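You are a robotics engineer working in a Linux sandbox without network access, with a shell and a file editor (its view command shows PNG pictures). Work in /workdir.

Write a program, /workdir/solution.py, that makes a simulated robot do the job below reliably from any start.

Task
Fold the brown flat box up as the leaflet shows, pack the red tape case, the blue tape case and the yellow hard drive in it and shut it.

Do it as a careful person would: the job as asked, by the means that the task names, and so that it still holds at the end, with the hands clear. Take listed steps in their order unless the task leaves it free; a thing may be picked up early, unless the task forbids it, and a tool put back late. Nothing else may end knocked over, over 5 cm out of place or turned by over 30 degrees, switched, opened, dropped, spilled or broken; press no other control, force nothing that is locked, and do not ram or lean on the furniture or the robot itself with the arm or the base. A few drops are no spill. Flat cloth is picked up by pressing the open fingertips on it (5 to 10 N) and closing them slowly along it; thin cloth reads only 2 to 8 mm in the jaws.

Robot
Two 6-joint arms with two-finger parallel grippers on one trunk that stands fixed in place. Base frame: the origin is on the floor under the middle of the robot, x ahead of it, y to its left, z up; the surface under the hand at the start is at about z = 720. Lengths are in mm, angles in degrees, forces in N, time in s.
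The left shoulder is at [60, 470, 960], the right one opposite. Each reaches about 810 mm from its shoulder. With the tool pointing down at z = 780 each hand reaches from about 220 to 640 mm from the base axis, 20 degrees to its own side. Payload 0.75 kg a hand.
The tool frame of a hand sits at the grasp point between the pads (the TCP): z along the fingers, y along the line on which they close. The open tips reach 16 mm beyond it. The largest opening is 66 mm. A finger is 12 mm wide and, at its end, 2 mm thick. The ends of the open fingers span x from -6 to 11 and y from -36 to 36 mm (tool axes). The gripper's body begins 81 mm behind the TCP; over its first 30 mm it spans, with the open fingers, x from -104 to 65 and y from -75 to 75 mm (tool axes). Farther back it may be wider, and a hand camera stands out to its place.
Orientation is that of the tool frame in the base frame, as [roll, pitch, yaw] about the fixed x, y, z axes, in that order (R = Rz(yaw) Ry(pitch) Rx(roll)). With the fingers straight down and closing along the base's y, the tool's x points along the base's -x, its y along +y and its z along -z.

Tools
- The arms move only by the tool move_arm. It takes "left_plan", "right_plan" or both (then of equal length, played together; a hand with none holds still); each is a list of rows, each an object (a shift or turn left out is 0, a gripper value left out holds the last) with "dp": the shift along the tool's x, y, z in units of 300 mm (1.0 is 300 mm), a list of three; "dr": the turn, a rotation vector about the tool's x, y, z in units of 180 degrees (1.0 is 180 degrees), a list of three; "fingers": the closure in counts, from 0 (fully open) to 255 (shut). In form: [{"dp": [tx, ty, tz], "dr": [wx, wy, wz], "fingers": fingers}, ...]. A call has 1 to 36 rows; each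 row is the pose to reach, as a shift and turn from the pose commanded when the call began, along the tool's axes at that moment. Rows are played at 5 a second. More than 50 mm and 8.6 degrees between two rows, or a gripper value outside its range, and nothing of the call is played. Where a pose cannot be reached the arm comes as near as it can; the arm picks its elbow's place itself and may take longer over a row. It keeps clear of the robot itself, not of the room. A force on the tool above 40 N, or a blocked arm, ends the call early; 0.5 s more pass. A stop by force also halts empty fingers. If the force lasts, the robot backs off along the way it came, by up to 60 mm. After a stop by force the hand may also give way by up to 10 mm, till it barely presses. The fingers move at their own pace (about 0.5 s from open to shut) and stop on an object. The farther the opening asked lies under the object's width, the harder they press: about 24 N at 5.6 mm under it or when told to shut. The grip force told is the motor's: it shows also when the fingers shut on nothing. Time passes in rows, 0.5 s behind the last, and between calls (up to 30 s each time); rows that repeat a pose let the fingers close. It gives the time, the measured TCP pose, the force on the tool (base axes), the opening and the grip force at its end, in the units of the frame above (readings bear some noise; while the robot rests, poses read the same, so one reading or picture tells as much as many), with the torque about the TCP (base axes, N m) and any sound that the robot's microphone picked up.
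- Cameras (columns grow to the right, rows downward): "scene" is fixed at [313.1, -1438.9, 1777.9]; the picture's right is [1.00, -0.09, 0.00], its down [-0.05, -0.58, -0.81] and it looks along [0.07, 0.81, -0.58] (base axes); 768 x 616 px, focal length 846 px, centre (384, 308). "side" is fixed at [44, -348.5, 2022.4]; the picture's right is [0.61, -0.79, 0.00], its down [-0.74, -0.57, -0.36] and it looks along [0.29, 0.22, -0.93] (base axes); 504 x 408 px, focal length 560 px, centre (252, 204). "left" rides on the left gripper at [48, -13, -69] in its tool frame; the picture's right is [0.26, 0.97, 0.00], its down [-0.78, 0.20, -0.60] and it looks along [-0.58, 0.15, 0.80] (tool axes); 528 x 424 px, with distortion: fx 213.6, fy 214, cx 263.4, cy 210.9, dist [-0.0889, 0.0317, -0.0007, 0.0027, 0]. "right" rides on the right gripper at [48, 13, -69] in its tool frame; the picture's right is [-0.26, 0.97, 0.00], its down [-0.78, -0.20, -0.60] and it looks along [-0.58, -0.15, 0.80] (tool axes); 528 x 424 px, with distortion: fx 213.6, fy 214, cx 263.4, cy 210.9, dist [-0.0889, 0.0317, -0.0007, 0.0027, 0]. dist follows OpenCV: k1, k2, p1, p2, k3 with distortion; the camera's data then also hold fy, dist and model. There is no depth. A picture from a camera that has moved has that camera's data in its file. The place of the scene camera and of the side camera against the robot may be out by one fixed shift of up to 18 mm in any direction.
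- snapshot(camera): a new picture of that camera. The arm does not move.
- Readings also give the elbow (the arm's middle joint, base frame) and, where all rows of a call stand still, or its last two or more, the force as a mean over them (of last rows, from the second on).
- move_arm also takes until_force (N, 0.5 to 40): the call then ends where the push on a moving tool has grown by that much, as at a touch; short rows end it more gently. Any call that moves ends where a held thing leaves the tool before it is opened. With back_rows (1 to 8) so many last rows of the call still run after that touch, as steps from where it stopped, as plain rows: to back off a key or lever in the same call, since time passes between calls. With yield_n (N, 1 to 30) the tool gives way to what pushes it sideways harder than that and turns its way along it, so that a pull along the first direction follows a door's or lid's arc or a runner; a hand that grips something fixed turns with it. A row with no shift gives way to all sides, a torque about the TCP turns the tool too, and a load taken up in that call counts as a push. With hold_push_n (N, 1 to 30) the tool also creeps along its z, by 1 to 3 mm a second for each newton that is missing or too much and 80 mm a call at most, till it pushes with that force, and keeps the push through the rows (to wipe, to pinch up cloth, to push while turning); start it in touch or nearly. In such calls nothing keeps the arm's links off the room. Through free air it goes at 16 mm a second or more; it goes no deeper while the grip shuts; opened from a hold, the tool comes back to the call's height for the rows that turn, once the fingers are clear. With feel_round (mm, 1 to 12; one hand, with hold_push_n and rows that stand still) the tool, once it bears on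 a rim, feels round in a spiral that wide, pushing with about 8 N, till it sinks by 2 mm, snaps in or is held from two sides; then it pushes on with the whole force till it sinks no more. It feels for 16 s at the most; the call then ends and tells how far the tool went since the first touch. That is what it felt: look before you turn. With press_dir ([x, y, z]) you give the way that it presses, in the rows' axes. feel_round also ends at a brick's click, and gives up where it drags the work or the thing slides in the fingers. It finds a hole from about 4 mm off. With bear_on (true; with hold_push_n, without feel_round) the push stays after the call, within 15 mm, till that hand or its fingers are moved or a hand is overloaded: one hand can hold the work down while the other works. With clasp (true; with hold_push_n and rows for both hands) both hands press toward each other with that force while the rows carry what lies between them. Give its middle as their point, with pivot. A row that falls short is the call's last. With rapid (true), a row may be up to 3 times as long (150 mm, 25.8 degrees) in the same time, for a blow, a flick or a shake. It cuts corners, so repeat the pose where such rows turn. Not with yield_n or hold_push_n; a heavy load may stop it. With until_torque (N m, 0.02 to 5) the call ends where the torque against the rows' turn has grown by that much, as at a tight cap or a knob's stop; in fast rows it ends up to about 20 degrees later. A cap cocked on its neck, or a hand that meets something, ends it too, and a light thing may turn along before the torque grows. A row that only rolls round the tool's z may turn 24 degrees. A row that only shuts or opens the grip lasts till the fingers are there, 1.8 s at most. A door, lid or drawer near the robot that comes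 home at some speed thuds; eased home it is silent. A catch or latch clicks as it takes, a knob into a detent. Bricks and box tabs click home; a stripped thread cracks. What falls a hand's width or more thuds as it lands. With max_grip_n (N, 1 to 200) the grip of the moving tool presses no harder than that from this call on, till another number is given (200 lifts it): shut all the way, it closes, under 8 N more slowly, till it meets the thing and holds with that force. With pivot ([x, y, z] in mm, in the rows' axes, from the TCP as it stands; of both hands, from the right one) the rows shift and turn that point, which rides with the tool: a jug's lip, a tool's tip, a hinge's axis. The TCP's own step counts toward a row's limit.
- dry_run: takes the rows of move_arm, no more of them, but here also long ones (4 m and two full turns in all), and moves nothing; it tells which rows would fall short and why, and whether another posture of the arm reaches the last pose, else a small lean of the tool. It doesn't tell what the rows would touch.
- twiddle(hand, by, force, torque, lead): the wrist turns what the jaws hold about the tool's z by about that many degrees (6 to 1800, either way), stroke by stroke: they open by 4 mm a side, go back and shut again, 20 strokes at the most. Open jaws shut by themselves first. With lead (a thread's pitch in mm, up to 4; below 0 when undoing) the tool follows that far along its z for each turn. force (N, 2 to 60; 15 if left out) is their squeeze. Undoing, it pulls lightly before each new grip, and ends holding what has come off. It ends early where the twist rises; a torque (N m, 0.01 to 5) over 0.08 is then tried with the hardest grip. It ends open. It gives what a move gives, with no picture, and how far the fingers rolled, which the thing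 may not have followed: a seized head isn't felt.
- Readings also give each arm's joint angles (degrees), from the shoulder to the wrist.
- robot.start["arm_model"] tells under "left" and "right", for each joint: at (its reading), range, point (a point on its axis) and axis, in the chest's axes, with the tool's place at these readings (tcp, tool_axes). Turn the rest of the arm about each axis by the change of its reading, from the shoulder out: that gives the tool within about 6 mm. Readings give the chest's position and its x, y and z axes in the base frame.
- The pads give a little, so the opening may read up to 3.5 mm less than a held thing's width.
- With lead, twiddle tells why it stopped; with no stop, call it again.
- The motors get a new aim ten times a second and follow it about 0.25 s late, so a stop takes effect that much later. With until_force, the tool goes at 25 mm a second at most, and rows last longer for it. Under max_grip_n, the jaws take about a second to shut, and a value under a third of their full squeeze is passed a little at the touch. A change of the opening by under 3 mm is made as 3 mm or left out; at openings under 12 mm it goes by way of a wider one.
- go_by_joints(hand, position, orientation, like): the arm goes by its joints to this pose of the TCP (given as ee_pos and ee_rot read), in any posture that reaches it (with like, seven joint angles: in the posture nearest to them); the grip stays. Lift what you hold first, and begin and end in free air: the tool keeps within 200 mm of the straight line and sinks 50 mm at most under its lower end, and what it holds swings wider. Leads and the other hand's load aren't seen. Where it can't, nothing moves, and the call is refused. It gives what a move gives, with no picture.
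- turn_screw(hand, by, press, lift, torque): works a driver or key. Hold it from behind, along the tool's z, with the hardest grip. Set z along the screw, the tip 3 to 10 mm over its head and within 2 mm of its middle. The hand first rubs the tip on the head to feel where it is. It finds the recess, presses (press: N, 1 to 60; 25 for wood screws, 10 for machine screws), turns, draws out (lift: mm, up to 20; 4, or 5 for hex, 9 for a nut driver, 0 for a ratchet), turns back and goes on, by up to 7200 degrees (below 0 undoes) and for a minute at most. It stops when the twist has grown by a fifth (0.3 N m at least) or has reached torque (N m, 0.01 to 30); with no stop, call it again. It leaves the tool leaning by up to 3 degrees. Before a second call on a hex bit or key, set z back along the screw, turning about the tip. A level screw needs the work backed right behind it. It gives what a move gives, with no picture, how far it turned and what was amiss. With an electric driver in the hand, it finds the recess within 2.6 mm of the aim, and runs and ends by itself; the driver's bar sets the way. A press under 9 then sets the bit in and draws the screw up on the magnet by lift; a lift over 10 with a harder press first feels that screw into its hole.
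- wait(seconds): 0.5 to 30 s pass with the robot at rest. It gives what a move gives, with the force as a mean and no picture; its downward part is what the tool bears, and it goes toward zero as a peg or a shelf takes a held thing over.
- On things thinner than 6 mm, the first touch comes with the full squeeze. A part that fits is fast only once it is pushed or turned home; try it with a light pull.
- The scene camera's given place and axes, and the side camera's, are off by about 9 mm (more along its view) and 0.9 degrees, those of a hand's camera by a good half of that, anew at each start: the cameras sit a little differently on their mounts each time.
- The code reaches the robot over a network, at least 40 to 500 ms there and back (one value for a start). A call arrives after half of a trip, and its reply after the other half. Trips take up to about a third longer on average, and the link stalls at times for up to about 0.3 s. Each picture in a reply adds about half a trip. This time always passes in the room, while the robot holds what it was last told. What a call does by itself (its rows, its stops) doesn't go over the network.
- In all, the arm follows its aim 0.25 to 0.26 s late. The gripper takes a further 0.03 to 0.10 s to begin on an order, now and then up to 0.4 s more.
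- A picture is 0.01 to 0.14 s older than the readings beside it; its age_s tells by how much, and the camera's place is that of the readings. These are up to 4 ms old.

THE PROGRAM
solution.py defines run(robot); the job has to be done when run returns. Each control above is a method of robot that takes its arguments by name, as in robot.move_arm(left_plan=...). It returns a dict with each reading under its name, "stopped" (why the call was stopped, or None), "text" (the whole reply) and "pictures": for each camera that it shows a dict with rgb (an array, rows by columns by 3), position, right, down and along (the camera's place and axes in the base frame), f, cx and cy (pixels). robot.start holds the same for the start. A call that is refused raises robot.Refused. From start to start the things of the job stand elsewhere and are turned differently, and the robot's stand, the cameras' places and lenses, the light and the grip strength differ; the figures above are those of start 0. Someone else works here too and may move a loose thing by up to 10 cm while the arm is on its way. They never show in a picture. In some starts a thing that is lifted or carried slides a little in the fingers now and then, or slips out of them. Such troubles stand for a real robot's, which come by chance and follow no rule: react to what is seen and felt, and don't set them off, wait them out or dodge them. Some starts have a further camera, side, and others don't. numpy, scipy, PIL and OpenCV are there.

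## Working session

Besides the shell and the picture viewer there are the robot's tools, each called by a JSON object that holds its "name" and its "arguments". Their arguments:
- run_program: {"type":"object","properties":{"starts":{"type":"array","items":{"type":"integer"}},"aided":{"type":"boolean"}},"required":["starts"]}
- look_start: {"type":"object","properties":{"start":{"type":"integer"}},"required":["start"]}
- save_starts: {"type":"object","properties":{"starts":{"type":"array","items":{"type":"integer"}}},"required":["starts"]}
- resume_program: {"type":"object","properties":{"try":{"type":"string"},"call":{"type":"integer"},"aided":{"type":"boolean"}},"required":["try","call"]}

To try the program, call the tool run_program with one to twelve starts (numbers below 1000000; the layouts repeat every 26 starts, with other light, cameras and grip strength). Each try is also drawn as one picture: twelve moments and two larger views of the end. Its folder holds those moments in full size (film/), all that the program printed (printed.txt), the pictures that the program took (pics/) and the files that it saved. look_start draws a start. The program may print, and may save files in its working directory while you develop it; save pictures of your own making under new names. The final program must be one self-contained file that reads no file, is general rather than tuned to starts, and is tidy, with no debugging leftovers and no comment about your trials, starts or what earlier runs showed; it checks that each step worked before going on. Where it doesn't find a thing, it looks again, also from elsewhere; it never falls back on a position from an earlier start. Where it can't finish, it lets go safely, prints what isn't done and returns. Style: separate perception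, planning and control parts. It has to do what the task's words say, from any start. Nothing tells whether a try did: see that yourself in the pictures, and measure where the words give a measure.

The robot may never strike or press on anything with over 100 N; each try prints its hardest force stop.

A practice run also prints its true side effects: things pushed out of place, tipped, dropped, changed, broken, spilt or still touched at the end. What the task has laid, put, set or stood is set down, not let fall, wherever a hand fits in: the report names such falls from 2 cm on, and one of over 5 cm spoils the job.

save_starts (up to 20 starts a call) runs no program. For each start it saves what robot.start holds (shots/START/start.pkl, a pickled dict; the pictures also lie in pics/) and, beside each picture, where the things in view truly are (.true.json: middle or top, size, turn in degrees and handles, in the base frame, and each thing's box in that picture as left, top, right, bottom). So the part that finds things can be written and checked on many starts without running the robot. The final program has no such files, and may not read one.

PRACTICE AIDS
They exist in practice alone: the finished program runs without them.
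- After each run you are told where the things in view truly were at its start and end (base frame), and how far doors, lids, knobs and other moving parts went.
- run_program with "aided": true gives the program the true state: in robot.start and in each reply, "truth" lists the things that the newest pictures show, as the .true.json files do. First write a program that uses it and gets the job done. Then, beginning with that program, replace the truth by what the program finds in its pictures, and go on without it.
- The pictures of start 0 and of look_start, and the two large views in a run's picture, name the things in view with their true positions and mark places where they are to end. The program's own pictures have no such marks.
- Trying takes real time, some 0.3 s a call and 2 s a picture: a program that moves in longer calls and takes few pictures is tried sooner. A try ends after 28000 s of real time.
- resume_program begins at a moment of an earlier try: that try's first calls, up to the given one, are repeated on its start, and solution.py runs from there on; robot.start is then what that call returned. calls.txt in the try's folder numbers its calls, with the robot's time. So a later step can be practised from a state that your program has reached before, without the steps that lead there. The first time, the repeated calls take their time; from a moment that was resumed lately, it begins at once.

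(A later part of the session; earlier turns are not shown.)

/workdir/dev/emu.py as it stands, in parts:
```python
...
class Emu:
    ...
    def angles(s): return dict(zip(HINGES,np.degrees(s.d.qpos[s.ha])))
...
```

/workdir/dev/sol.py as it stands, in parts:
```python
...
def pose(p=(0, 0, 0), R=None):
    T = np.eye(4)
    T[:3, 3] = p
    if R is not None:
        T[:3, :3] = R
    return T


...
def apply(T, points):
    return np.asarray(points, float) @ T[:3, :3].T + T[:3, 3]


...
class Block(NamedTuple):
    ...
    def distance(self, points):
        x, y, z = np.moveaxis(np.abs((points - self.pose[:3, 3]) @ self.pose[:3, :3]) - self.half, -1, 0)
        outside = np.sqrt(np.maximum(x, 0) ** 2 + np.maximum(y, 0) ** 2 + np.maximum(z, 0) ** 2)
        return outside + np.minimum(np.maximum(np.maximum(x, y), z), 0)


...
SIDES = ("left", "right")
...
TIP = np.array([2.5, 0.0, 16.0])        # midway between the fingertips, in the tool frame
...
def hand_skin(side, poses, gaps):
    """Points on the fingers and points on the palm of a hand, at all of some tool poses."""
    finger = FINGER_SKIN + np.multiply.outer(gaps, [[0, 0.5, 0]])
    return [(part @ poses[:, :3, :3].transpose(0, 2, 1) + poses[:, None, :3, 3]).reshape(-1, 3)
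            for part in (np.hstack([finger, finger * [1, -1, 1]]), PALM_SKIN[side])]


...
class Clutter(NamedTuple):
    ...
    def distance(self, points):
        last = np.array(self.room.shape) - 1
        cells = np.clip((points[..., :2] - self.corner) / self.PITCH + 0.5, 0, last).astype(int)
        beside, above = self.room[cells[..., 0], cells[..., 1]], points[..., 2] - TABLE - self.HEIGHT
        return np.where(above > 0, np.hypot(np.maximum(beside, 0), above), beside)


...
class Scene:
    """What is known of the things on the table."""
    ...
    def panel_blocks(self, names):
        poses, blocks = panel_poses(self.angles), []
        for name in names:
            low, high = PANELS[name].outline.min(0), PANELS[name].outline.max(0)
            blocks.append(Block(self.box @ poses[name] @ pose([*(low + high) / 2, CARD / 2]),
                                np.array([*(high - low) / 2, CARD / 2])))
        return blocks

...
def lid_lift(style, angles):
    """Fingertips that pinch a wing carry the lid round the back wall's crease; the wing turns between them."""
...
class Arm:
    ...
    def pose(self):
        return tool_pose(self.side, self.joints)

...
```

View /tmp/m2.png

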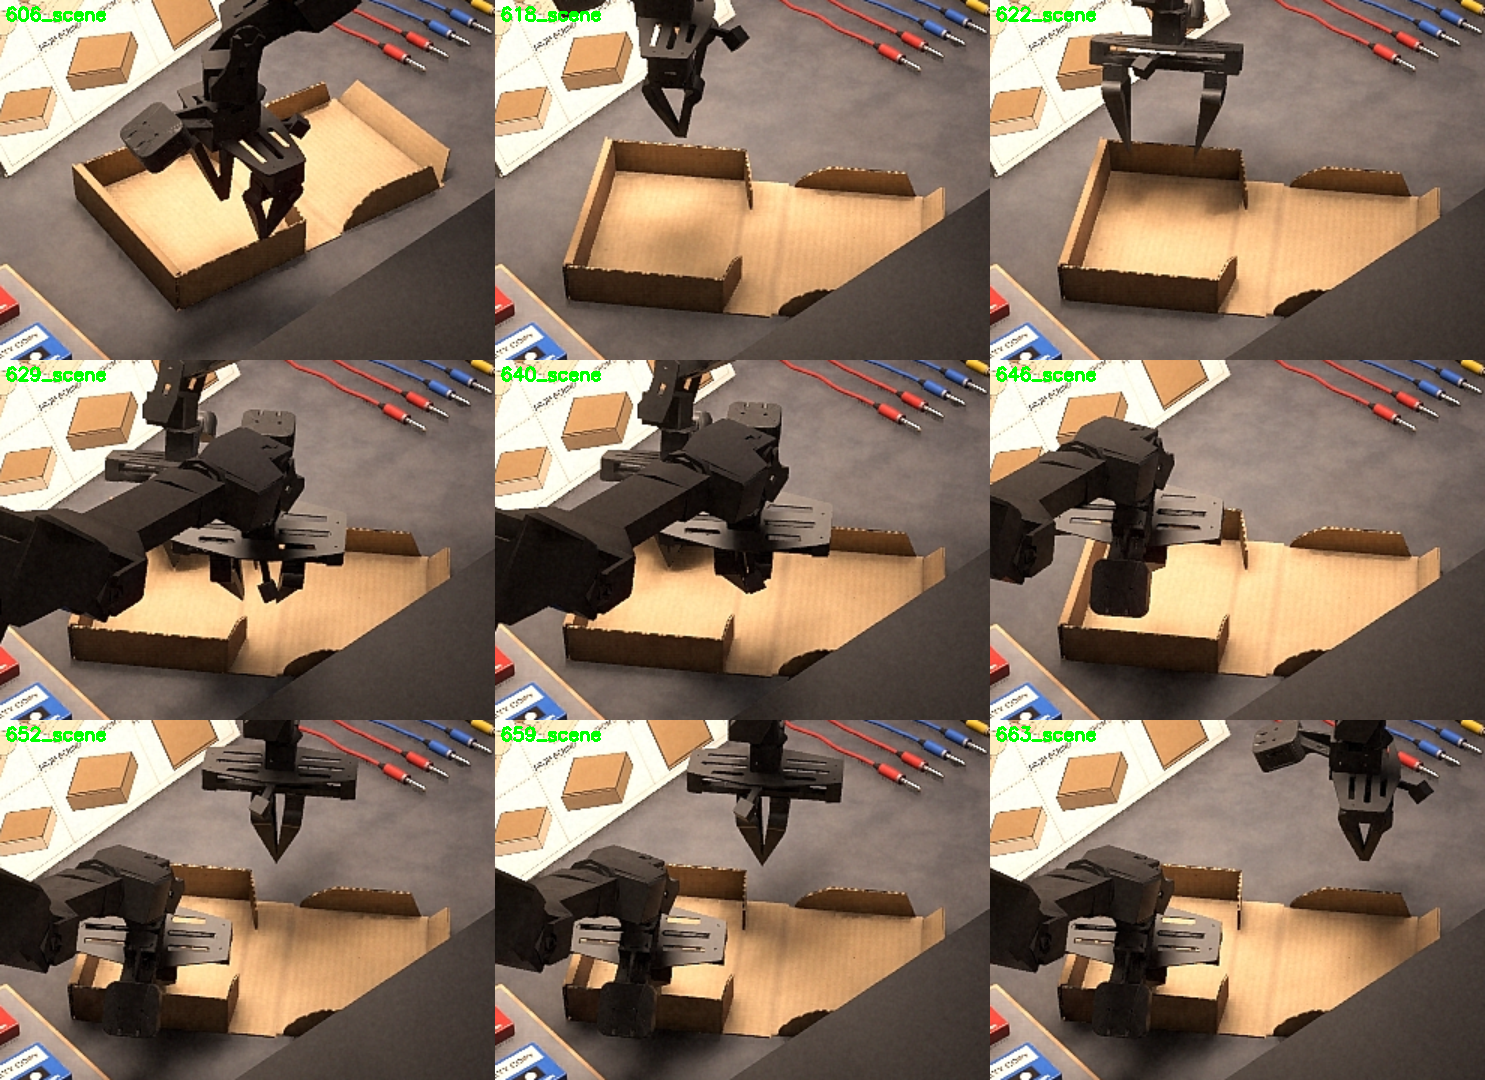

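```bash
cd /workdir; cat src/20_arms.py src/30_box.py
```

```text
# ======================================================================================================
# Models: the arms
# ======================================================================================================

SIDES = ("left", "right")
OTHER = {"left": "right", "right": "left"}
MIRROR = {"left": -1.0, "right": 1.0}
SHOULDER = {side: np.array([60.0, -470.0 * MIRROR[side], 960.0]) for side in SIDES}
UPPER_ARM = np.array([60.0, 0.0, 300.0])
FOREARM, HAND = 300.0, 199.8
JOINT_RANGE = np.array([[-175, 175], [-104, 70], [2, 178], [-175, 175], [-105, 126], [-175, 175]], float)
STAND = Block(pose([-30, 0, 800]), np.array([212.0, 660.0, 32.0]))
OPEN = 66.0
TIP = np.array([2.5, 0.0, 16.0])        # midway between the fingertips, in the tool frame
DOWN = np.diag([-1.0, 1.0, -1.0])


def chain(side, q):
    """Elbow, wrist and the tool's orientation at these joint angles, or at several sets of them."""
    q, m = np.moveaxis(q, -1, 0), MIRROR[side]
    R = rz(m * q[0]) @ ry(q[1])
    elbow = SHOULDER[side] + R @ UPPER_ARM
    R = R @ ry(q[2])
    return elbow, elbow + R[..., 2] * FOREARM, R @ rz(m * q[3]) @ ry(q[4]) @ rz(m * q[5])


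def tool_pose(side, q):
    _, wrist, R = chain(side, q)
    return pose(wrist + R[:, 2] * HAND, R)


def solve_joints(side, T):
    """Joint angles for one tool pose or many, with the elbow up; NaN for those out of reach."""
    m = MIRROR[side]
    x, y, z = np.moveaxis(T[..., :3, 3] - T[..., :3, 2] * HAND - SHOULDER[side], -1, 0)
    upper, crook = np.linalg.norm(UPPER_ARM), atan2(UPPER_ARM[0], UPPER_ARM[2])
    c = (x * x + y * y + z * z - upper ** 2 - FOREARM ** 2) / (2 * upper * FOREARM)
    bend = np.degrees(np.arccos(np.where(np.abs(c) <= 1, c, np.nan)))
    q1, q3 = atan2(y, x), bend + crook
    q2 = atan2(np.hypot(x, y), z) - atan2(FOREARM * sin(bend), upper + FOREARM * c) - crook
    M = np.moveaxis(ry(-q2 - q3) @ rz(-q1) @ T[..., :3, :3], (-2, -1), (0, 1))
    q4, q5, q6 = atan2(M[1, 2], M[0, 2]), atan2(np.hypot(M[0, 2], M[1, 2]), M[2, 2]), atan2(M[2, 1], -M[2, 0])
    return np.stack([m * q1, q2, q3, m * q4, q5, m * q6], -1)


def flipped(q):
    """The other posture of the wrist that gives the same tool pose."""
    return wrap(q * [1, 1, 1, 1, -1, 1] + [0, 0, 0, 180, 0, 180])


def joints_for(side, T, near=None):
    """Joint angles for a tool pose, with the wrist nearest to 'near'; None out of reach."""
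    q = solve_joints(side, T)
    if np.isnan(q).any():
        return None
    if near is None:
        return q
    return near + min((wrap(q - near), wrap(flipped(q) - near)), key=lambda step: np.abs(step).sum())


def jacobian(side, q, point):
    """How far a point of the tool moves for a degree of each joint."""
    here = apply(tool_pose(side, q), point)
    return np.array([apply(tool_pose(side, q + step), point) - here for step in np.eye(6) * 1e-3]).T * 1e3


def tips_at(point, R):
    """The tool pose that has the middle between its fingertips at this point."""
    return pose(np.asarray(point, float) - R @ TIP, R)


def finger_outline(back):
    """Extent of a finger so far behind its tip: from and to along x, inner and outer face along y."""
    depths = [0, 66, 72, 88]
    return (np.interp(back, depths, [-3.5, -27, -19, -19]), np.interp(back, depths, [8.5, 29, 19, 19]),
            0.078 * back, min(1.6 + 0.42 * back, 26.0))


def _finger_skin():
    points = []
    for back in (0, 8, 16, 25, 34, 44, 55, 66, 88):
        low, high, inner, outer = finger_outline(back)
        points.append(grid((low, high), (inner, outer), [TIP[2] - back]))
    return np.vstack(points)


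def _palm_skin(side):
    camera = grid((-13, 13), (-13, 13), (-10, 12)) + [52, 13 * MIRROR[side], -76]
    return np.vstack([grid((-20, 20), np.linspace(-75, 75, 7), (-73, -100)), grid((-40, 28), (-24, 24), (-90, -135)),
                      grid((-65, -85, -105), (-23, 0, 23), (-100, -140)), grid([-116], (-23, 23), (-112, -125)),
                      grid((-28, 28), (-28, 28), (-165, -200, -225)), camera])


FINGER_SKIN = _finger_skin()
PALM_SKIN = {side: _palm_skin(side) for side in SIDES}
LINK_RADIUS = 38.0


def arm_solids(side, q, gap):
    """Sets of points whose hulls cover an arm in a picture: the two fingers first, then the palm and the links."""
    (elbow, wrist, _), T = chain(side, q), tool_pose(side, q)
    finger = np.vstack([FINGER_SKIN, grid((-30, 30), (8, 50), (-52, -75))]) + [0, gap / 2, 0]
    joints, cube = [SHOULDER[side] - 130 * UP, SHOULDER[side], elbow, wrist], grid(*[(-LINK_RADIUS, LINK_RADIUS)] * 3)
    return [apply(T, part) for part in (finger, finger * [1, -1, 1], PALM_SKIN[side])] + [
        np.vstack([a + cube, b + cube]) for a, b in zip(joints, joints[1:])]


def hand_skin(side, poses, gaps):
    """Points on the fingers and points on the palm of a hand, at all of some tool poses."""
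    finger = FINGER_SKIN + np.multiply.outer(gaps, [[0, 0.5, 0]])
    return [(part @ poses[:, :3, :3].transpose(0, 2, 1) + poses[:, None, :3, 3]).reshape(-1, 3)
            for part in (np.hstack([finger, finger * [1, -1, 1]]), PALM_SKIN[side])]


def link_points(side, way):
    """Points along the middle of the upper arm and the forearm, at all of some sets of joint angles."""
    elbow, wrist, _ = chain(side, way)
    spaced = lambda a, b, shares: (a + np.multiply.outer(shares, b - a)).reshape(-1, 3)
    return np.vstack([spaced(SHOULDER[side], elbow, np.arange(2, 7) / 6), spaced(elbow, wrist, np.arange(1, 9) / 8)])


def least_distance(points, others):
    """Between two sets of points, as far as it is under 100 mm."""
    near = lambda a, b: a[((a > b.min(0, initial=np.inf) - 100) & (a < b.max(0, initial=-np.inf) + 100)).all(1)]
    points = near(points, others)
    return cdist(points, near(others, points)).min(initial=100.0)


class ArmShape(NamedTuple):
    """Points on the skin of the fingers and of the palm, and points along the middle of the links."""
    fingers: np.ndarray
    palm: np.ndarray
    links: np.ndarray

    @classmethod
    def at(cls, side, way, gap):
        poses = np.array([tool_pose(side, q) for q in way])
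        return cls(*hand_skin(side, poses, np.full(len(way), gap)), link_points(side, np.array(way)))

    @property
    def hand(self):
        return np.vstack([self.fingers, self.palm])

    def links_distance(self, other):
        """The least distance between two arms, but for that between their hands."""
        return min(least_distance(self.links, other.hand), least_distance(other.links, self.hand),
                   least_distance(self.links, other.links) - LINK_RADIUS + 2) - LINK_RADIUS - 2

    def distance_to_arm(self, other):
        return min(self.links_distance(other), least_distance(self.hand, other.hand) - 4)
# ======================================================================================================
# Models: the box and the scene
# ======================================================================================================

CARD = 3.0


class Panel(NamedTuple):
    """A panel of the blank, in the box's frame: origin under the floor's middle, y toward the lid."""
    parent: str
    hinge: tuple            # a point of its crease
    axis: tuple             # folding up turns it about this direction
    outline: np.ndarray     # anticlockwise, as it lies in the flat blank


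def _panels():
    mirrored = lambda half: [(-x, y) for x, y in reversed(half)]
    whole = lambda half: np.array(half + mirrored(half), float)
    panels = {
        "floor": Panel("", (0, 0), (1, 0), whole([(101.5, -76.5), (101.5, 76.5)])),
        "front": Panel("floor", (0, -76.5), (-1, 0), whole([(102.8, -119.4), (102.8, -76.5)])),
        "top": Panel("front", (0, -119.4), (-1, 0), whole([(99.1, -126.3), (99.5, -119.4)])),
        "inner": Panel("top", (0, -126.3), (-1, 0), whole([(39.5, -167), (40, -169.9), (73, -169.9), (73.5, -167),
                                                           (96.3, -167), (99.1, -126.3)])),
        "back": Panel("floor", (0, 76.5), (1, 0), whole([(102.8, 76.5), (102.8, 119.6)])),
        "lid": Panel("back", (0, 119.6), (1, 0), whole([(97, 119.6), (97, 262.5)])),
        "tuck": Panel("lid", (0, 262.5), (1, 0), whole([(92.5, 262.5), (81, 299.2)])),
    }
    side = [(101.5, -73.2), (145, -73.2), (145, 73.2), (101.5, 73.2)]
    front_ear = [(105, -73.2), (105, -128.7), (132.8, -128.7), (143.1, -109), (143.1, -73.2)]
    back_ear = [(105, 73.2), (143.1, 73.2), (143.1, 104.7), (133.2, 124.7), (105, 124.7)]
    wing = [(97, 125.5), (104.5, 127.6), (111.2, 131.8), (117.6, 138.6), (123.3, 147.1), (128.4, 156),
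            (132.6, 165.6), (132.6, 244.1), (97, 257.8)]
    for sign, name in ((1, "right"), (-1, "left")):
        own = lambda half: np.array(half if sign > 0 else mirrored(half), float)
        panels[name + " side"] = Panel("floor", (sign * 101.5, 0), (0, -sign), own(side))
        panels[name + " front ear"] = Panel(name + " side", (0, -73.2), (-1, 0), own(front_ear))
        panels[name + " back ear"] = Panel(name + " side", (0, 73.2), (1, 0), own(back_ear))
        panels[name + " wing"] = Panel("lid", (sign * 97, 0), (0, -sign), own(wing))
    return panels


PANELS = _panels()
CREASES = [name for name in PANELS if name != "floor"]
EARS = [name for name in PANELS if name.endswith("ear")]
WALLS = ("left side", "right side", "front", "inner")
WALL = 44.5                 # height of the standing walls
TAB = 2.9                   # so far the tabs stand out from the inner wall
FRONT = ("front", "top", "inner")
FRONT_RESTS = [(50, 68, 45), (34, 68, 2), (14, 68, 2)]      # their angles when the front has sprung open


def can_rest(angles):
    """Whether the front can rest like this: it stays upright only when it is rolled right over."""
    front, top, inner = (angles[name] for name in FRONT)
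    return top < 92 and (front < 56 and top + inner < 135 or 83 < front < 94 and 155 < top + inner < 186)


def carried_by(*creases):
    """The panels that move when these creases bend."""
    names = []
    for name in CREASES:
        if name in creases or PANELS[name].parent in names:
            names.append(name)
    return names


def crease_frame(name, along=0.0):
    """A frame under a crease of the flat blank: x out over the flap, y along the crease, z up."""
    panel = PANELS[name]
    y = -np.array([*panel.axis, 0.0])
    return pose(np.array([*panel.hinge, 0.0]) + np.abs(y) * along, np.column_stack([np.cross(y, UP), y, UP]))


def flap_length(name):
    """From a crease to the free edge of its flap. The wall top is taken together with the inner wall."""
    frame = crease_frame(name)
    outline = PANELS["inner" if name == "top" else name].outline
    return ((outline - frame[:2, 3]) @ frame[:2, 0]).max() - TAB * (name == "top")


def panel_poses(angles):
    """For each panel, the move that takes it from the flat blank to where it is folded."""
    poses = {"floor": np.eye(4)}
    for name in CREASES:
        panel = PANELS[name]
        point = np.array([*panel.hinge, CARD / 2])
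        R = from_rotvec(np.array([*panel.axis, 0.0]) * angles[name])
        poses[name] = poses[panel.parent] @ pose(point - R @ point, R)
    return poses


ITEM_SIZES = {"red tape case": (79.0, 54.0, 16.0), "blue tape case": (79.0, 54.0, 16.0),
              "yellow hard drive": (90.0, 48.0, 16.0)}
BOARD = 12.0                # the thickness of the work board


def item_block(name, foot):
    """The block of an item, from the pose of the middle of its underside."""
    half = np.array(ITEM_SIZES[name]) / 2
    return Block(foot @ pose(UP * half[2]), half)


class Clutter(NamedTuple):
    """The low things on the table, as a map of the distance to the nearest of them; within them it is negative."""
    corner: np.ndarray
    room: np.ndarray
    PITCH, HEIGHT = 2.5, 13.0

    def distance(self, points):
        last = np.array(self.room.shape) - 1
        cells = np.clip((points[..., :2] - self.corner) / self.PITCH + 0.5, 0, last).astype(int)
        beside, above = self.room[cells[..., 0], cells[..., 1]], points[..., 2] - TABLE - self.HEIGHT
        return np.where(above > 0, np.hypot(np.maximum(beside, 0), above), beside)


@dataclass
class Scene:
    """What is known of the things on the table."""
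    box: np.ndarray = field(default_factory=lambda: np.eye(4))
    angles: dict = field(default_factory=lambda: dict.fromkeys(CREASES, 0.0))
    worked: set = field(default_factory=set)        # creases that may have moved since the box was flat
    fast: set = field(default_factory=set)          # creases that cannot move any more
    items: dict = field(default_factory=dict)       # name: pose of the middle of its underside
    packed: list = field(default_factory=list)
    bystanders: dict = field(default_factory=dict)  # name: block or map of something that has to stay where it is
    edge: float = 190.0                             # the x at which the table begins

    def bend(self, name):
        """The angle of a flap. The two creases of the narrow wall top count as one."""
        return self.angles[name] + self.angles["inner"] * (name == "top")

    def panel_blocks(self, names):
        poses, blocks = panel_poses(self.angles), []
        for name in names:
            low, high = PANELS[name].outline.min(0), PANELS[name].outline.max(0)
            blocks.append(Block(self.box @ poses[name] @ pose([*(low + high) / 2, CARD / 2]),
                                np.array([*(high - low) / 2, CARD / 2])))
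        return blocks

    def move_box(self, box):
        for name in self.packed:
            self.items[name] = box @ inv(self.box) @ self.items[name]
        self.box = box

    def within_box(self, point):
        return bool((np.abs(apply(inv(self.box), [*point[:2], TABLE])[:2]) < [100, 75]).all())

    def set_item(self, name, foot):
        self.items[name] = foot
        self.packed[:] = [other for other in self.packed if other != name] + [name] * self.within_box(foot[:, 3])

    def on_board(self):
        """The items that lie on the work board, the one nearest to its middle first."""
        board = self.bystanders.get("board")
        names = [name for name, T in self.items.items() if board and board.distance(T[:3, 3]) < 6]
        return sorted(names, key=lambda name: apart(board.pose, self.items[name])[0])

    def move_board(self, move):
        self.items.update({name: move @ self.items[name] for name in self.on_board()})
        self.bystanders["board"] = self.bystanders["board"]._replace(pose=move @ self.bystanders["board"].pose)

    def pose_of(self, item=None):
        return self.box if item is None else self.items[item]

    def obstacles(self):
        loose = {name: item_block(name, T) for name, T in self.items.items() if name not in self.packed}
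        return {**self.bystanders, **loose}
```

```bash
cd /workdir; cat src/55_choice.py
```

```text
# ======================================================================================================
# Planning: choosing among motions, finding a place for the box, routes through the air
# ======================================================================================================

COMFORT = 15.0      # more room than this is no better
AMPLE = 12.0        # and for more than this the box is not moved any farther
SCANT = -4.0        # as a last resort the margins are cut by so much
PARK = {side: pose([300, -400 * MIRROR[side], 1000], DOWN) for side in SIDES}


def joint_ways(side, poses):
    """The joint angles along each of some rows of tool poses. The wrist keeps its posture along a row."""
    ways = solve_joints(side, poses)
    ways = np.where(np.abs(ways[:, :1, 3:4]) > 100, flipped(ways), ways)
    return ways[:, :1] + np.cumsum(wrap(np.diff(ways, axis=1, prepend=ways[:, :1])), 1)


def joint_room(ways):
    """For each way, the margin to the joints' ends, to a stretched elbow and to a straight wrist."""
    ends = np.minimum(ways - JOINT_RANGE[:, 0], JOINT_RANGE[:, 1] - ways).min((1, 2))
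    swing = np.abs(np.diff(ways[..., 3], axis=1)).max(1, initial=0)
    rooms = np.min([2 * (ends - 4.5), ways[..., 2].min(1) - 30, np.abs(ways[..., 4]).min(1) - 11, 95 - swing], 0)
    return np.nan_to_num(rooms, nan=-50.0)


def air_room(shape, scene, item=None):
    """The margin of an arm to the robot's stand and to the things beside the box, but for an item that it takes."""
    points, fingers = np.vstack(shape), len(shape.fingers)
    radii = LINK_RADIUS * (np.arange(len(points)) >= fingers + len(shape.palm))
    rooms = [(block.distance(points) - radii)[fingers if item and name in ("board", "clutter") else 0:].min() - 6
             for name, block in scene.obstacles().items() if name != item]
    return min([(STAND.distance(points) - radii).min() - 15, *rooms])


class Choice(NamedTuple):
    """A plan with the box in a certain place."""
    plan: Plan
    room: float         # the least margin to any limit
    joints: np.ndarray
    shape: ArmShape

    @property
    def score(self):
        return min(self.room, COMFORT) - self.plan.cost


class Options:
    """Plans to choose from. What does not depend on the box's place is worked out once."""

    def __init__(self, plans, scene):
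        self.plans, self.panels = list(plans), replace(scene, box=np.eye(4)).panel_blocks
        longest = max(len(plan.keys) for plan in self.plans)
        padded = [(plan.keys + plan.keys[-1:] * longest)[:longest] for plan in self.plans]
        self.poses = np.array([[key.pose for key in keys] for keys in padded])
        self.sides, self.costs = (np.array(column) for column in zip(*((plan.side, plan.cost) for plan in self.plans)))
        self.skin = functools.cache(self.skin)

    def skin(self, index):
        """Along a plan, in the box's frame: the fingers, the palm, the fingertips that press down, and the margin
        to the table and the panels."""
        plan = self.plans[index]
        fingers, palm = hand_skin(plan.side, self.poses[index, :len(plan.keys)], [key.gap for key in plan.keys])
        tips = np.array([apply(key.pose, TIP + [0, key.at, 0]) for key in plan.keys])
        gaps = [block.distance(np.vstack([fingers, palm])).min() for block in self.panels(plan.avoid)]
        return fingers, palm, tips[tips[:, 2] < 8], min(4 * (palm[:, 2].min() - 3.5), 3 * (min(gaps, default=99) - 6))

    def ranked(self, scene, needed=0.0, item=None):
        """The choices that leave at least the needed room, the best first."""
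        ways = np.zeros((*self.poses.shape[:2], 6))
        for side in set(self.sides):
            ways[self.sides == side] = joint_ways(side, scene.box @ self.poses[self.sides == side])
        rooms = joint_room(ways)
        hopes = self.costs - np.minimum(rooms, COMFORT)
        queue = sorted((hopes[index], index, None) for index in np.flatnonzero(rooms >= needed))
        while queue:
            _, index, choice = heapq.heappop(queue)
            if choice:
                yield choice
            elif self.skin(index)[-1] >= needed:
                (fingers, palm, feet, room), plan = self.skin(index), self.plans[index]
                way = ways[index, :len(plan.keys)]
                shape = ArmShape(apply(scene.box, fingers), apply(scene.box, palm), link_points(plan.side, way))
                footing = apply(scene.box, feet)[:, 0].min(initial=np.inf) - scene.edge - 10
                choice = Choice(plan, min(room, rooms[index], footing, air_room(shape, scene, item)), way, shape)
                if choice.room >= needed:
                    heapq.heappush(queue, (-choice.score, index, choice))


class Step(NamedTuple):
    """The plans for the working hand and, if one is needed, for the hand that holds the box meanwhile.

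    For taking an item, 'work' is a function that makes the plans from the scene.
    """
    work: object
    hold: list = ()
    item: str = None

    def plans(self, scene):
        return self.work(scene) if callable(self.work) else self.work


def drag_step(name, shift, touches):
    return Step(lambda there: list(drag_plans(there, name, shift, touches)), item=name)


class Pick(NamedTuple):
    work: Choice
    hold: Choice        # None in a step for one hand
    room: float


class Chooser:
    """Picks the plans for a step, wherever the box may be put."""

    def __init__(self, step, scene):
        self.step, self.works, self.hand_gaps = step, Options(step.plans(scene), scene), {}
        holds = {side: [plan for plan in step.hold if plan.side == side] for side in SIDES}
        self.holds = {side: Options(plans, scene) for side, plans in holds.items() if plans}

    def pick(self, scene, needed=0.0):
        """The best work and hold that leave at least the needed room; None if there are none."""
        works = Options(self.step.plans(scene), scene) if callable(self.step.work) else self.works
        holds = {side: options.ranked(scene, needed) for side, options in self.holds.items()}
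        best, best_score = None, -np.inf
        for work in itertools.islice(works.ranked(scene, needed, self.step.item), 10):
            other = OTHER[work.plan.side]
            if not holds:
                return Pick(work, None, work.room)
            if work.score <= best_score:
                break
            holds[other], these = itertools.tee(holds.get(other, ()))
            for hold in these:
                if hold.score - work.plan.cost <= best_score:
                    break
                cost = work.plan.cost + hold.plan.cost
                room = min(work.room, hold.room, COMFORT, self.hand_gap(work, hold) - 22)
                if room >= max(needed, best_score + cost):
                    room = min(room, work.shape.links_distance(hold.shape) - 18)
                if room >= needed and room - cost > best_score:
                    best, best_score = Pick(work, hold, room), room - cost
        return best

    def hand_gap(self, work, hold):
        pair = id(work.plan), id(hold.plan)
        if pair not in self.hand_gaps:
            self.hand_gaps[pair] = least_distance(work.shape.hand, hold.shape.hand)
        return self.hand_gaps[pair]


def box_room(scene, places):
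    """The margins of the box, were it at these places: a row for the table's edge and one for each thing round it."""
    poses = panel_poses(scene.angles)
    rim = np.vstack([apply(poses[name], np.column_stack([points, np.zeros(len(points))]))
                     for name, panel in PANELS.items()
                     for points in [np.linspace(panel.outline, np.roll(panel.outline, -1, 0), 7)[1:].reshape(-1, 2)]])
    points = np.array([apply(lying(place), np.vstack([[0, 200, 0], rim])) for place in places])
    supported = np.minimum(points[:, 0, 0], places[:, 0] - 55) - scene.edge
    return np.array([supported] + [block.distance(points).min(1) for block in (STAND, *scene.obstacles().values())])


def ways_for_box(scene, turning):
    """The ways along which the box can be slid, each a list of places, with its cost; the cheapest comes first."""
    here, pitch = place_of(scene.box), np.array([15.0, 15.0, 8.0])
    cells = grid(range(-16, 15), range(-12, 24), range(-9, 10) if turning else [0])
    places = here + cells * pitch
    wanted = (places[:, 0] < 530) & (places[:, 0] > 270) & (np.abs(wrap(places[:, 2] - 180)) < 48)
    present = box_room(scene, here[None]) - 2
    needed = np.minimum(present, np.clip(present.min(), 3, 11))
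    free = set(map(tuple, cells[wanted][(box_room(scene, places[wanted]) > needed).all(0)]))
    steps = [(step, np.linalg.norm(step * pitch * [1, 1, 2]) / 30) for step in grid(*[(-1, 0, 1)] * 3)]
    queue = [(0.0, [(0.0, 0.0, 0.0)])]
    free.discard(queue[0][1][0])
    while queue:
        cost, way = heapq.heappop(queue)
        if cost:
            yield [here + np.multiply(cell, pitch) for cell in way[1:]], cost
        for step, length in steps:
            if (cell := tuple(way[-1] + step)) in free:
                free.remove(cell)
                heapq.heappush(queue, (cost + length, way + [cell]))


def route(side, start, goal, gap, scene, other, item=None):
    """Joint angles to pass on the way from start to goal, keeping clear of all things; the last is the goal."""
    panels = scene.panel_blocks(PANELS)

    def room_at(way):
        shape = ArmShape.at(side, way, gap)
        return min(air_room(shape, scene, item), shape.distance_to_arm(other) - 15, shape.hand[:, 2].min() - TABLE - 12,
                   min(block.distance(shape.hand).min() for block in panels) - 8)

    def room_along(way):
        legs = [np.linspace(a, b, int(np.abs((b - a) / [3, 3, 3, 8, 8, 12]).max()) + 3)[1:-1]
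                for a, b in zip([start] + way, way)]
        return room_at([*np.vstack(legs), *way[:-1]])

    def lifted(q, height):
        over = joints_for(side, raised(tool_pose(side, q), height), q)
        return q - [0, height / 8, 0, 0, 0, 0] if over is None or joint_room(over[None, None]) < -5 else over

    ways = [[goal]]
    for height in (60, 140):
        ways += [[lifted(start, height), goal], [lifted(goal, height), goal],
                 [lifted(start, height), lifted(goal, height), goal]]
    ways.append([lifted(start, 100), joints_for(side, PARK[side]), lifted(goal, 100), goal])
    enough, rated = min(room_at([start, goal]), 10.0) - 3, []
    for way in ways:
        rated.append((room_along(way), way))
        if rated[-1][0] >= enough:
            return way
    room, way = max(rated, key=lambda pair: pair[0])
    if room < min(enough, -5):
        raise Mishap(f"no free way for the {side} hand")
    return way


def room_for(scene, steps):
    """A rating of places for the box: the room that they leave these steps, or None if that is less than needed."""
    choosers = [Chooser(step, scene) for step in steps]

    def room_at(place, needed):
        there, room = replace(scene, box=lying(place)), AMPLE
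        for chooser in choosers:
            if not (pick := chooser.pick(there, needed)):
                return None
            room = min(room, pick.room)
        return room

    return room_at


def room_beside(scene, block):
    """A rating of places for the box by how far they keep it from a block."""
    def room_at(place, needed):
        room = box_room(replace(scene, bystanders={"": block}, items={}), place[None]).min() - 8
        return min(room, AMPLE) if room >= needed else None

    return room_at


def better_place(scene, room_at, handles, turning, least=0.0):
    """The way to a place that a rating gives more room, and the choice of a hand that can slide the box there."""
    held = [choice.plan for choice in Options(handles, scene).ranked(scene)]

    def handle_for(way):
        moves = [inv(scene.box) @ lying(place) for place in way[::-3][::-1]]

        def carried(plan):
            keys = plan.keys + [plan.keys[-1].moved(move) for move in moves] + [plan.keys[0].moved(moves[-1])]
            return plan._replace(keys=keys, avoid=())

        return next(Options(map(carried, held[:40]), scene).ranked(scene), None)

    here = room_at(place_of(scene.box), least)
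    best, (best_score, farthest) = None, (-np.inf, np.inf) if here is None else (here + 2, 4.0)
    for way, cost in ways_for_box(scene, turning) if held else ():
        if AMPLE - cost <= best_score or cost > farthest:
            break
        room = room_at(way[-1], max(best_score + cost, least + 0.5))
        if room is not None and (handle := handle_for(way)):
            best, best_score, farthest = (way, handle), room - cost, min(farthest, cost + 2.5)
    return best


def nearer_place(scene, name):
    """The shift that brings an item nearest to a shoulder, on the same support and clear of the other things."""
    block, board = item_block(name, scene.items[name]), scene.bystanders.get("board")
    support = "board" if name in scene.on_board() else None
    others = [other for key, other in scene.obstacles().items() if key not in (name, support)]
    others += scene.panel_blocks(PANELS)
    core = block._replace(half=block.half * [0.5, 0.5, 0]).corners - UP * (block.half[2] + 3)

    def free(shift):
        borne = (board.distance(core + shift) < 0).all() if support else (core + shift)[:, 0].min() > scene.edge
        return borne and all(other.distance(block.corners + shift).min() > 14 for other in others)

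    def reach(shift):
        return min(np.linalg.norm(block.pose[:3, 3] + shift - SHOULDER[side]) for side in SIDES)

    shifts = [length * np.array([*heading(way), 0]) for way in range(0, 360, 15) for length in (25, 45, 65)]
    return min(filter(free, shifts), key=reach, default=None)


def board_shifts(scene):
    """Shifts of the work board away from the box's front that keep it on the table and clear of all else."""
    board = scene.bystanders["board"]
    top = apply(board.pose, grid(*[np.linspace(-1, 1, 7)] * 2, [1]) * board.half)
    others = [other for name, other in scene.obstacles().items() if name not in ("board", *scene.on_board())]
    for bearing in (90, 70, 110):
        way = np.array([*heading(bearing), 0])
        shift = way * min(np.abs(way @ board.pose[:3, :3]) @ board.half - 25, 85)
        rooms = [other.distance(top + shift).min() for other in others]
        if min(*rooms, board.pose[0, 3] + shift[0] - scene.edge - 50) > 12:
            yield shift


def middle_of(scene, names):
    """The middle of some panels, in the box's frame."""
    return apply(inv(scene.box), np.mean([block.pose[:3, 3] for block in scene.panel_blocks(names or ["floor"])], 0))


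def view_plans(scene, target, creases, shunned):
    """Looks at a point of the box. The cheap ones show how some creases are bent, and keep away from some points."""
    poses = panel_poses(scene.angles)
    for plan in look_plans(target):
        sight, cost = np.linspace(plan.style, target, 12)[:-2], plan.cost
        for name in creases:
            across = np.cross(plan.style - target, poses[name][:3, :3] @ [*PANELS[name].axis, 0])
            cost += 8 * max(0.9 - abs(unit(across) @ poses[name][:3, 2]), 0) / len(creases)
        if len(shunned):
            cost += max(60 - cdist(sight, apply(inv(scene.box), shunned)).min(), 0) / 5
        yield plan._replace(cost=cost)


def survey_choices(scene, side, count):
    """Looks at the flat blank in postures that differ as much as they can, so that each joint's offset shows."""
    for ys, distances, tilts in (((-30, 90), (280, 220), (0, 20, 38)), ((-100, -30), (330, 280, 220), (20, 38, 52))):
        plans = [plan for y in ys for plan in look_plans([0, y, 0], distances, tilts) if plan.side == side]
        choices = [choice for choice in Options(plans, scene).ranked(scene, 18) if abs(choice.joints[0, 3]) < 85]
        if len(choices) > 3 * count:
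            break
    postures = np.array([choice.joints[0] * [2, 2, 2, 1.5, 1.5, 1] for choice in choices]).reshape(-1, 6)
    taken = [0][:len(choices)]
    while len(taken) < min(count, len(choices)):
        taken.append(cdist(postures, postures[taken]).min(1).argmax())
    return sorted((choices[index] for index in taken), key=lambda choice: choice.joints[0, 5])
```

```bash
cd /workdir/dev; export OMP_NUM_THREADS=1 OPENBLAS_NUM_THREADS=1; cat > /tmp/c1.py <<'E'
from sol import *
for side in SIDES:
  for across in (1,-1):
    for flip in (1,-1):
      for least in (72,90,108):
        out=[]
        for lid in (0,20):
          for tuck in (50,70):
            best=99
            for a in np.linspace(0,90,10):
                k=lid_lift((across,flip,least),[a])[0]
                s=Scene(); s.angles.update(back=a-lid*0.6*min(a/30,1),lid=lid*min(a/30,1),tuck=tuck)
                s.angles['left wing']=s.angles['right wing']=90
                f,p=hand_skin(side,k.pose[None],[0.0])
                best=min(best,s.panel_blocks(['tuck'])[0].distance(np.vstack([f,p])).min())
            out.append(round(best))
        k=lid_lift((across,flip,least),[0])[0]
        print(side,'across',across,'tipx',round(apply(k.pose,TIP)[0]),'flip',flip,'camera toward y',round(k.pose[1,0],1),'least',least,out)
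E
PYTHONPATH=.:$PYTHONPATH python3 /tmp/c1.py; grep -l . /workdir/runs/07[0-4]_*/log.txt 2>/dev/null | head -3; cat show.sh; ls /workdir/runs/074_start61
```

```text
left across 1 tipx 96 flip 1 camera toward y -1.0 least 72 [27, 15, 13, 1]
left across 1 tipx 96 flip 1 camera toward y -1.0 least 90 [27, 15, 13, 1]
left across 1 tipx 96 flip 1 camera toward y -1.0 least 108 [27, 15, 13, 1]
left across 1 tipx 96 flip -1 camera toward y 1.0 least 72 [17, 18, 12, 4]
left across 1 tipx 96 flip -1 camera toward y 1.0 least 90 [17, 18, 12, 4]
left across 1 tipx 96 flip -1 camera toward y 1.0 least 108 [17, 18, 12, 4]
left across -1 tipx -96 flip 1 camera toward y -1.0 least 72 [27, 15, 13, 1]
left across -1 tipx -96 flip 1 camera toward y -1.0 least 90 [27, 15, 13, 1]
left across -1 tipx -96 flip 1 camera toward y -1.0 least 108 [27, 15, 13, 1]
left across -1 tipx -96 flip -1 camera toward y 1.0 least 72 [18, 18, 13, 4]
left across -1 tipx -96 flip -1 camera toward y 1.0 least 90 [18, 18, 13, 4]
left across -1 tipx -96 flip -1 camera toward y 1.0 least 108 [18, 18, 13, 4]
right across 1 tipx 96 flip 1 camera toward y -1.0 least 72 [27, 15, 13, 1]
right across 1 tipx 96 flip 1 camera toward y -1.0 least 90 [27, 15, 13, 1]
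right across 1 tipx 96 flip 1 camera toward y -1.0 least 108 [27, 15, 13, 1]
right across 1 tipx 96 flip -1 camera toward y 1.0 least 72 [18, 18, 13, 4]
right across 1 tipx 96 flip -1 camera toward y 1.0 least 90 [18, 18, 13, 4]
right across 1 tipx 96 flip -1 camera toward y 1.0 least 108 [18, 18, 13, 4]
right across -1 tipx -96 flip 1 camera toward y -1.0 least 72 [27, 15, 13, 1]
right across -1 tipx -96 flip 1 camera toward y -1.0 least 90 [27, 15, 13, 1]
right across -1 tipx -96 flip 1 camera toward y -1.0 least 108 [27, 15, 13, 1]
right across -1 tipx -96 flip -1 camera toward y 1.0 least 72 [17, 18, 12, 4]
right across -1 tipx -96 flip -1 camera toward y 1.0 least 90 [17, 18, 12, 4]
right across -1 tipx -96 flip -1 camera toward y 1.0 least 108 [17, 18, 12, 4]
#!/bin/bash
# show.sh run n [from-pattern] [width]    V=1 shows the move traces too
F='^[0-9]* [lr][0-9]* \['; [ -n "$V" ] && F='^$'
echo "#### $1 $2"; grep -v '^ *$' /workdir/runs/$1_start$2/printed.txt | grep -v '^survey' | grep -v "$F" | sed 's/; the commanded pose is now the measured one//; s/ look / /; s/ box \[/ [/; s/(the readings are from after the stop)//; s/a move ended early: //; s/the force on the tool passed its limit at/FORCE/; s/ERR\[[^]]*\]/E/g; s/stopped in row [0-9]* //; s/the held thing left the tool/LEFT/; s/== done .* saved/==/' | sed -n "/${3:-.}/,\$p" | cut -c1-${4:-150} | uniq
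calls.txt
film
film.png
pics
printed.txt
s0.pkl
s1.pkl
s1_shots.pkl
s2.pkl
s2_shots.pkl
s3.pkl
s3_shots.pkl
s4.pkl
s4_shots.pkl
s5.pkl
s5_shots.pkl
s6.pkl
s6_shots.pkl
s7.pkl
s7_shots.pkl
s8.pkl
s8_shots.pkl
solution.py
```

```bash
cd /workdir; cat dev/harness.py
```

```text
"""dev harness: truth in place of perception, logging, save/load"""
import sys,pickle,traceback,time
import sol
from sol import *
np.set_printoptions(precision=1,suppress=True,linewidth=220)
TRUE_NAMES={'front wall':'front','wall top':'top','inner wall':'inner','back wall':'back','lid flap':'tuck','right lid wing':'right wing','left lid wing':'left wing',
 'sideR':'right side','sideL':'left side','fearR':'right front ear','fearL':'left front ear','bearR':'right back ear','bearL':'left back ear','wingR':'right wing','wingL':'left wing'}
def short(n): return ''.join(w[0] for w in n.split()) if ' ' in n else n[:2]
def things(truth):
    return {TRUE_NAMES.get(n,n):t for t in truth or [] for n in [t['name'].replace('brown flat box ','').replace('brown flat ','')]}
def hinge_mid(n):
    p=PANELS[n];ax=np.abs(p.axis);on=p.outline[np.abs((p.outline-p.hinge)@ax[::-1])<1]@ax
    return np.r_[np.array(p.hinge)*ax[::-1]+ax*(on.max()+on.min())/2,1.5]
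class DevRig(Rig):
    calls=0;verbose=True;t=0;bias=None;other=False
    def __init__(s,robot):
        super().__init__(robot);s.known={};s.now={};s.shots=[];s.take(robot.start)
    def take(s,r):
        s.now=things(r.get('truth'));s.known.update(s.now)
    def call(s,name,**kw):
        s.calls+=1;r=super().call(name,**kw);s.last=r;s.take(r);s.t=r.get('t',getattr(s,'t',0))
        for l in r['text'].split('\n'):
            if l and not l.startswith(('t:','left_','right_','chest','left joints','right joints','taken','stops so far')): print('TEXT',s.calls,l[:200])
        for side in SIDES:
          if side+'_plan' in kw and s.verbose and name=='move_arm' and apply(s.arms[side].pose,TIP)[2]<TABLE+s.verbose: s.report(side,len(kw[side+'_plan']))
        return r
    chunk=0
    def play(s,rows,**o):
        if not s.chunk or all(apply(r.command,TIP)[2]>TABLE+s.verbose+30 for r in rows[-1].values()): return super().play(rows,**o)
        for i in range(0,len(rows),s.chunk): super().play(rows[i:i+s.chunk],**o)
    def log(s,side,r,tag=''):
        a=s.arms[side];c=joints_for(side,a.command,a.q);T=tool_pose(side,a.q)
        Jr=np.array([rotvec(tool_pose(side,a.q+d)[:3,:3]@T[:3,:3].T) for d in np.eye(6)*1e-3]).T*1e3
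        tau=jacobian(side,a.q,np.zeros(3)).T@a.force*np.degrees(1e-3)+Jr.T@np.array(r[side+'_torque'])
        s.__dict__.setdefault('data',[]).append(dict(tag=tag,side=side,cmd=c,q=a.q.copy(),tau=tau,F=a.force.copy(),aim=a.aim.copy(),sense=a.sense.copy(),load=a.load.copy(),push=a.push.copy()))
    def true_angles(s): return {n:s.known[n]['now'] for n in CREASES if n in s.known}
    def true_box(s):
        b=s.known['box'];x=np.array([*b['centre'][:2],b['yaw']]);F=panel_poses({**dict.fromkeys(CREASES,0.),**s.true_angles()})
        ns=[n for n in CREASES if 'pivot' in s.now.get(n,{}) and 'wing' not in n and 'ear' not in n]
        if len(ns)>2 and 'box' in s.now:
            P=np.array([apply(F[n],hinge_mid(n)) for n in ns]+[[0,0,1.5]]);Q=np.array([s.now[n]['pivot'] for n in ns]+[b['centre']])
            x=least_squares(lambda x:(apply(lying(x),P)-Q)[:,:2].ravel(),x).x
        return lying(x)
    def state(s):
        b=s.known.get('box',{});a=s.true_angles();last=getattr(s,'shown',{});ch={n:v for n,v in a.items() if abs(v-last.get(n,0))>=2.5};s.shown={**last,**ch}
        p=place_of(s.true_box()).round().astype(int);moved=np.abs(wrap(p-getattr(s,'shown_at',p+9))).max()>=2;s.shown_at=p if moved else s.shown_at
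        return '%s%s%s'%('B%d,%d,%d '%tuple(p) if moved else '','tilt%s '%b['tilt'] if b.get('tilt') else '',' '.join('%s=%.0f'%(short(n),v) for n,v in ch.items()))
    def report(s,side,n):
        if 'box' not in s.known: return
        a=s.arms[side];B=s.true_box();f=lambda v:'[%s]'%' '.join('%d'%round(x) for x in v);o=s.arms[OTHER[side]]
        if s.bias is not None: B=lying(place_of(B)+s.bias)
        tips=apply(inv(B)@a.pose,TIP+np.outer([-1,1],[0,a.gap/2,0]));tips=tips[np.argsort(tips[:,1])]
        print('%d %s%d %s F%s g%.0f/%.0f%s %s'%(s.calls,side[0],n,f(tips[0])+f(tips[1]) if a.gap>2 else f(tips[0]),f(a.force@B[:3,:3]),a.gap,s.last[side+'_grasp_force'],
              ' o%sF%s'%(f(apply(inv(B)@o.pose,TIP)),f(o.force@B[:3,:3])) if s.other and apply(o.pose,TIP)[2]<TABLE+50 else '',s.state()))
class TruthEyes(Eyes):
    """real survey; afterwards the truth drives and the pictures are recorded"""
    recording=None;live=False
    def shot(s,name,picture=None):
        shot=super().shot(name,picture)
        if s.recording is not None: s.recording.append(shot)
        return shot
    def views_of(s,point):
        s.recording=[];v=super().views_of(point);s.last,s.recording=s.recording,None;return v
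    def note(s,kind,arg):
        rig=s.rig;items={n:lying([*t['centre'][:2],t['yaw']],t['foot_top_z'][0]) for n,t in rig.known.items() if n in ITEM_SIZES}
        shots=[x._replace(picture={**x.picture,'rgb':cv2.imencode('.png',x.picture['rgb'])[1]}) for x in s.last]
        rig.shots.append(dict(call=rig.calls,kind=kind,arg=arg,shots=shots,scene=copy.deepcopy(replace(s.scene,bystanders={})),box=rig.true_box(),angles=rig.true_angles(),items=items,now=list(rig.now),hold=None))
        s.scene.box=rig.true_box();s.scene.angles.update(rig.true_angles());s.scene.items.update(items)
        S=s.scene;S.packed[:]=[n for n,T in S.items.items() if (np.abs((inv(S.box)@T)[:2,3])<[100,75]).all()]
        return True
    def check_box(s,views): return s.note('check',None)
    def study_box(s,views,touched,wide=False):
        s.note('study',touched);print(s.rig.calls,'t%.0f'%s.rig.t,'look',*map(short,touched),s.rig.state());return True
    def place_item(s,name,views):
        if not s.live: return super().place_item(name,views)
        s.note('item',name);S=s.scene;T=inv(S.box)@S.items[name];print(s.rig.calls,'item',name[:3],np.r_[T[:3,3],wrap(place_of(T)[2],180)].round());return True
class Watched(TruthEyes):
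    """real perception drives; the truth, if there is any, is printed beside it"""
    bias=None
    def note(s,kind,arg,ok,before):
        rig=s.rig;S=s.scene;shots=[x._replace(picture={**x.picture,'rgb':cv2.imencode('.png',x.picture['rgb'])[1]}) for x in s.last];true='box' in rig.known
        items={n:lying([*t['centre'][:2],t['yaw']],t['foot_top_z'][0]) for n,t in rig.known.items() if n in ITEM_SIZES}
        rig.shots.append(dict(call=rig.calls,kind=kind,arg=arg,shots=shots,scene=before,after=s.copy(),ok=ok,box=rig.true_box() if true else S.box,angles=rig.true_angles() if true else dict(S.angles),items=items,now=list(rig.now),hold=None))
        if not true: return '',{}
        e=wrap(place_of(S.box)-place_of(rig.true_box()));s.bias=rig.bias=e if s.bias is None else s.bias
        return ('' if (np.abs(e-s.bias)<[2.5,2.5,1]).all() else 'ERR%s'%(e-s.bias).round()),rig.true_angles()
    def copy(s): return copy.deepcopy(replace(s.scene,bystanders={}))
    def check_box(s,views):
        b=s.copy();ok=Eyes.check_box(s,views);e,_=s.note('check',None,ok,b);d=apart(b.box,s.scene.box)
        if e or not ok or d[0]>6: print(s.rig.calls,'check',ok,e,'moved %.0f'%d[0])
        return ok
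    def study_box(s,views,touched,wide=False):
        b=s.copy();ok=Eyes.study_box(s,views,touched,wide);e,T=s.note('study',touched,ok,b);S=s.scene;d=apart(b.box,S.box);true=Scene(angles={**S.angles,**T})
        f=lambda n:'%s%s=%.0f'%('*'*(n in touched),short(n),S.bend(n))+('(%.0f)'%true.bend(n) if abs(true.bend(n)-S.bend(n))>4 else '')
        print(s.rig.calls,'t%.0f'%s.rig.t,*[f(n) for n in CREASES if n!='inner' and (n in touched or abs(true.bend(n)-S.bend(n))>12 or abs(b.bend(n)-S.bend(n))>8)],e,'' if ok else 'LOST' if s.box_lost else 'DOUBT','box %s'%place_of(S.box).round() if d[0]>8 or d[1]>3 else '');return ok
    def place_item(s,name,views):
        if not s.live: return Eyes.place_item(s,name,views)
        b=s.copy();ok=Eyes.place_item(s,name,views);s.note('item',name,ok,b);S=s.scene;g=lambda B,T:np.r_[(inv(B)@T)[:3,3],wrap(place_of(inv(B)@T)[2],180)].round()
        if name not in S.items: print(s.rig.calls,'item',name[:3],'not seen');return ok
        t=s.rig.shots[-1];a=g(S.box,S.items[name]);e=wrap(a-g(t['box'],t['items'][name]),180) if name in t['items'] else a*0
        print(s.rig.calls,'item',name[:3],a.astype(int),'' if ok else 'NOT SEEN','ERR%s'%e if np.abs(e).max()>3 else '');return ok
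def setup(robot,eyes=Watched):
    rig=DevRig(robot);rig.verbose=0;scene=Scene();return Hands(rig,eyes(rig,scene,robot.start),scene)
def survey_report(hands):
    S,E,rig=hands.scene,hands.eyes,hands.rig;c=E.calibration
    print('survey',[sum(n==k for n,*_ in c.sightings) for k in c.mounts],'greys',{k[:2]:(np.median(v,0)*100).round() for k,v in E.greys.items() if v},'offsets',c.offset('left'),c.offset('right'))
    b=S.bystanders.get('board');w=rig.known.get('small work board');print('edge',S.edge,'board',b and (b.half[:2]*2).round(),b and w and (b.pose[:2,3]-w['centre'][:2]).round(),end=' ')
    if 'box' in rig.known: print('box err',wrap(place_of(S.box)-place_of(rig.true_box())),'items',*[np.r_[T[:3,3]+[0,0,8]-rig.known[n]['centre'],wrap(place_of(T)[2]-rig.known[n]['yaw'],180)] for n,T in S.items.items() if n in rig.known])
def chain_of(hands,first=0,last=9):
    for i,(what,step) in list(enumerate(job(hands).items()))[first:last]:
        t=time.process_time()
        try: step()
        except (Stuck,Mishap) as e:
            print('STOPPED in',what,':',e);save(hands,'stop');hands.retire();return
        except Exception: save(hands,'stop');raise
        if i==0: survey_report(hands);hands.eyes.live=True
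        print('== done',what,'cpu %.0f'%(time.process_time()-t),end=' ');save(hands,'s%d'%i)
    if last==9: hands.retire();print('FINISHED',hands.rig.state() if 'box' in hands.rig.known else '')
def save(hands,name):
    rig=hands.rig;r,shots=rig.robot,rig.shots;rig.robot=None;rig.shots=[];pickle.dump(hands,open(name+'.pkl','wb'));rig.robot=r
    hands.eyes.survey=[]
    if shots: pickle.dump(shots,open(name+'_shots.pkl','wb'))
    print('saved',name,'at call',rig.calls,'t',rig.t)
def load(robot,path):
    hands=pickle.load(open('/workdir/runs/'+path+'.pkl','rb'));hands.rig.robot=robot;hands.eyes.live=True;hands.eyes.survey=[];hands.eyes.last_angles=dict(hands.scene.angles);return hands
def guard(main):
    def run(robot):
        try: main(robot)
        except Exception: traceback.print_exc(file=sys.stdout)
        print(' '*3000)
    return run
def revive(robot,run,state='s0',worked=(),fast=()):
    """resume at any call of an aided run: calibration from its pickle, scene from the truth"""
    hands=load(robot,run+'/'+state);rig,S=hands.rig,hands.scene;rig.calls=0;rig.take(robot.start);hands.hold=None;rig.heard=''
    r=robot.move_arm(**{s+'_plan':[{'dp':[0,0,-d/300]} for d in (10,25,45)] for s in SIDES if apply(read_pose(robot.start,s),TIP)[2]<TABLE+60} or {'left_plan':[{}]})
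    for s,a in rig.arms.items(): a.read(r);a.give_up();a.wanted_gap=a.gap
    rig.resume([])
    for n in hands.eyes.fixed: rig.picture(n)
    S.box=lying(place_of(rig.true_box())+(hands.eyes.bias if hands.eyes.bias is not None else 0));S.angles.update(rig.true_angles());hands.eyes.last_angles=dict(S.angles)
    S.worked|={n for n in CREASES if abs(S.angles[n])>3};S.fast|=set(fast);rig.bias=hands.eyes.bias;print('revived',rig.state());return hands
```

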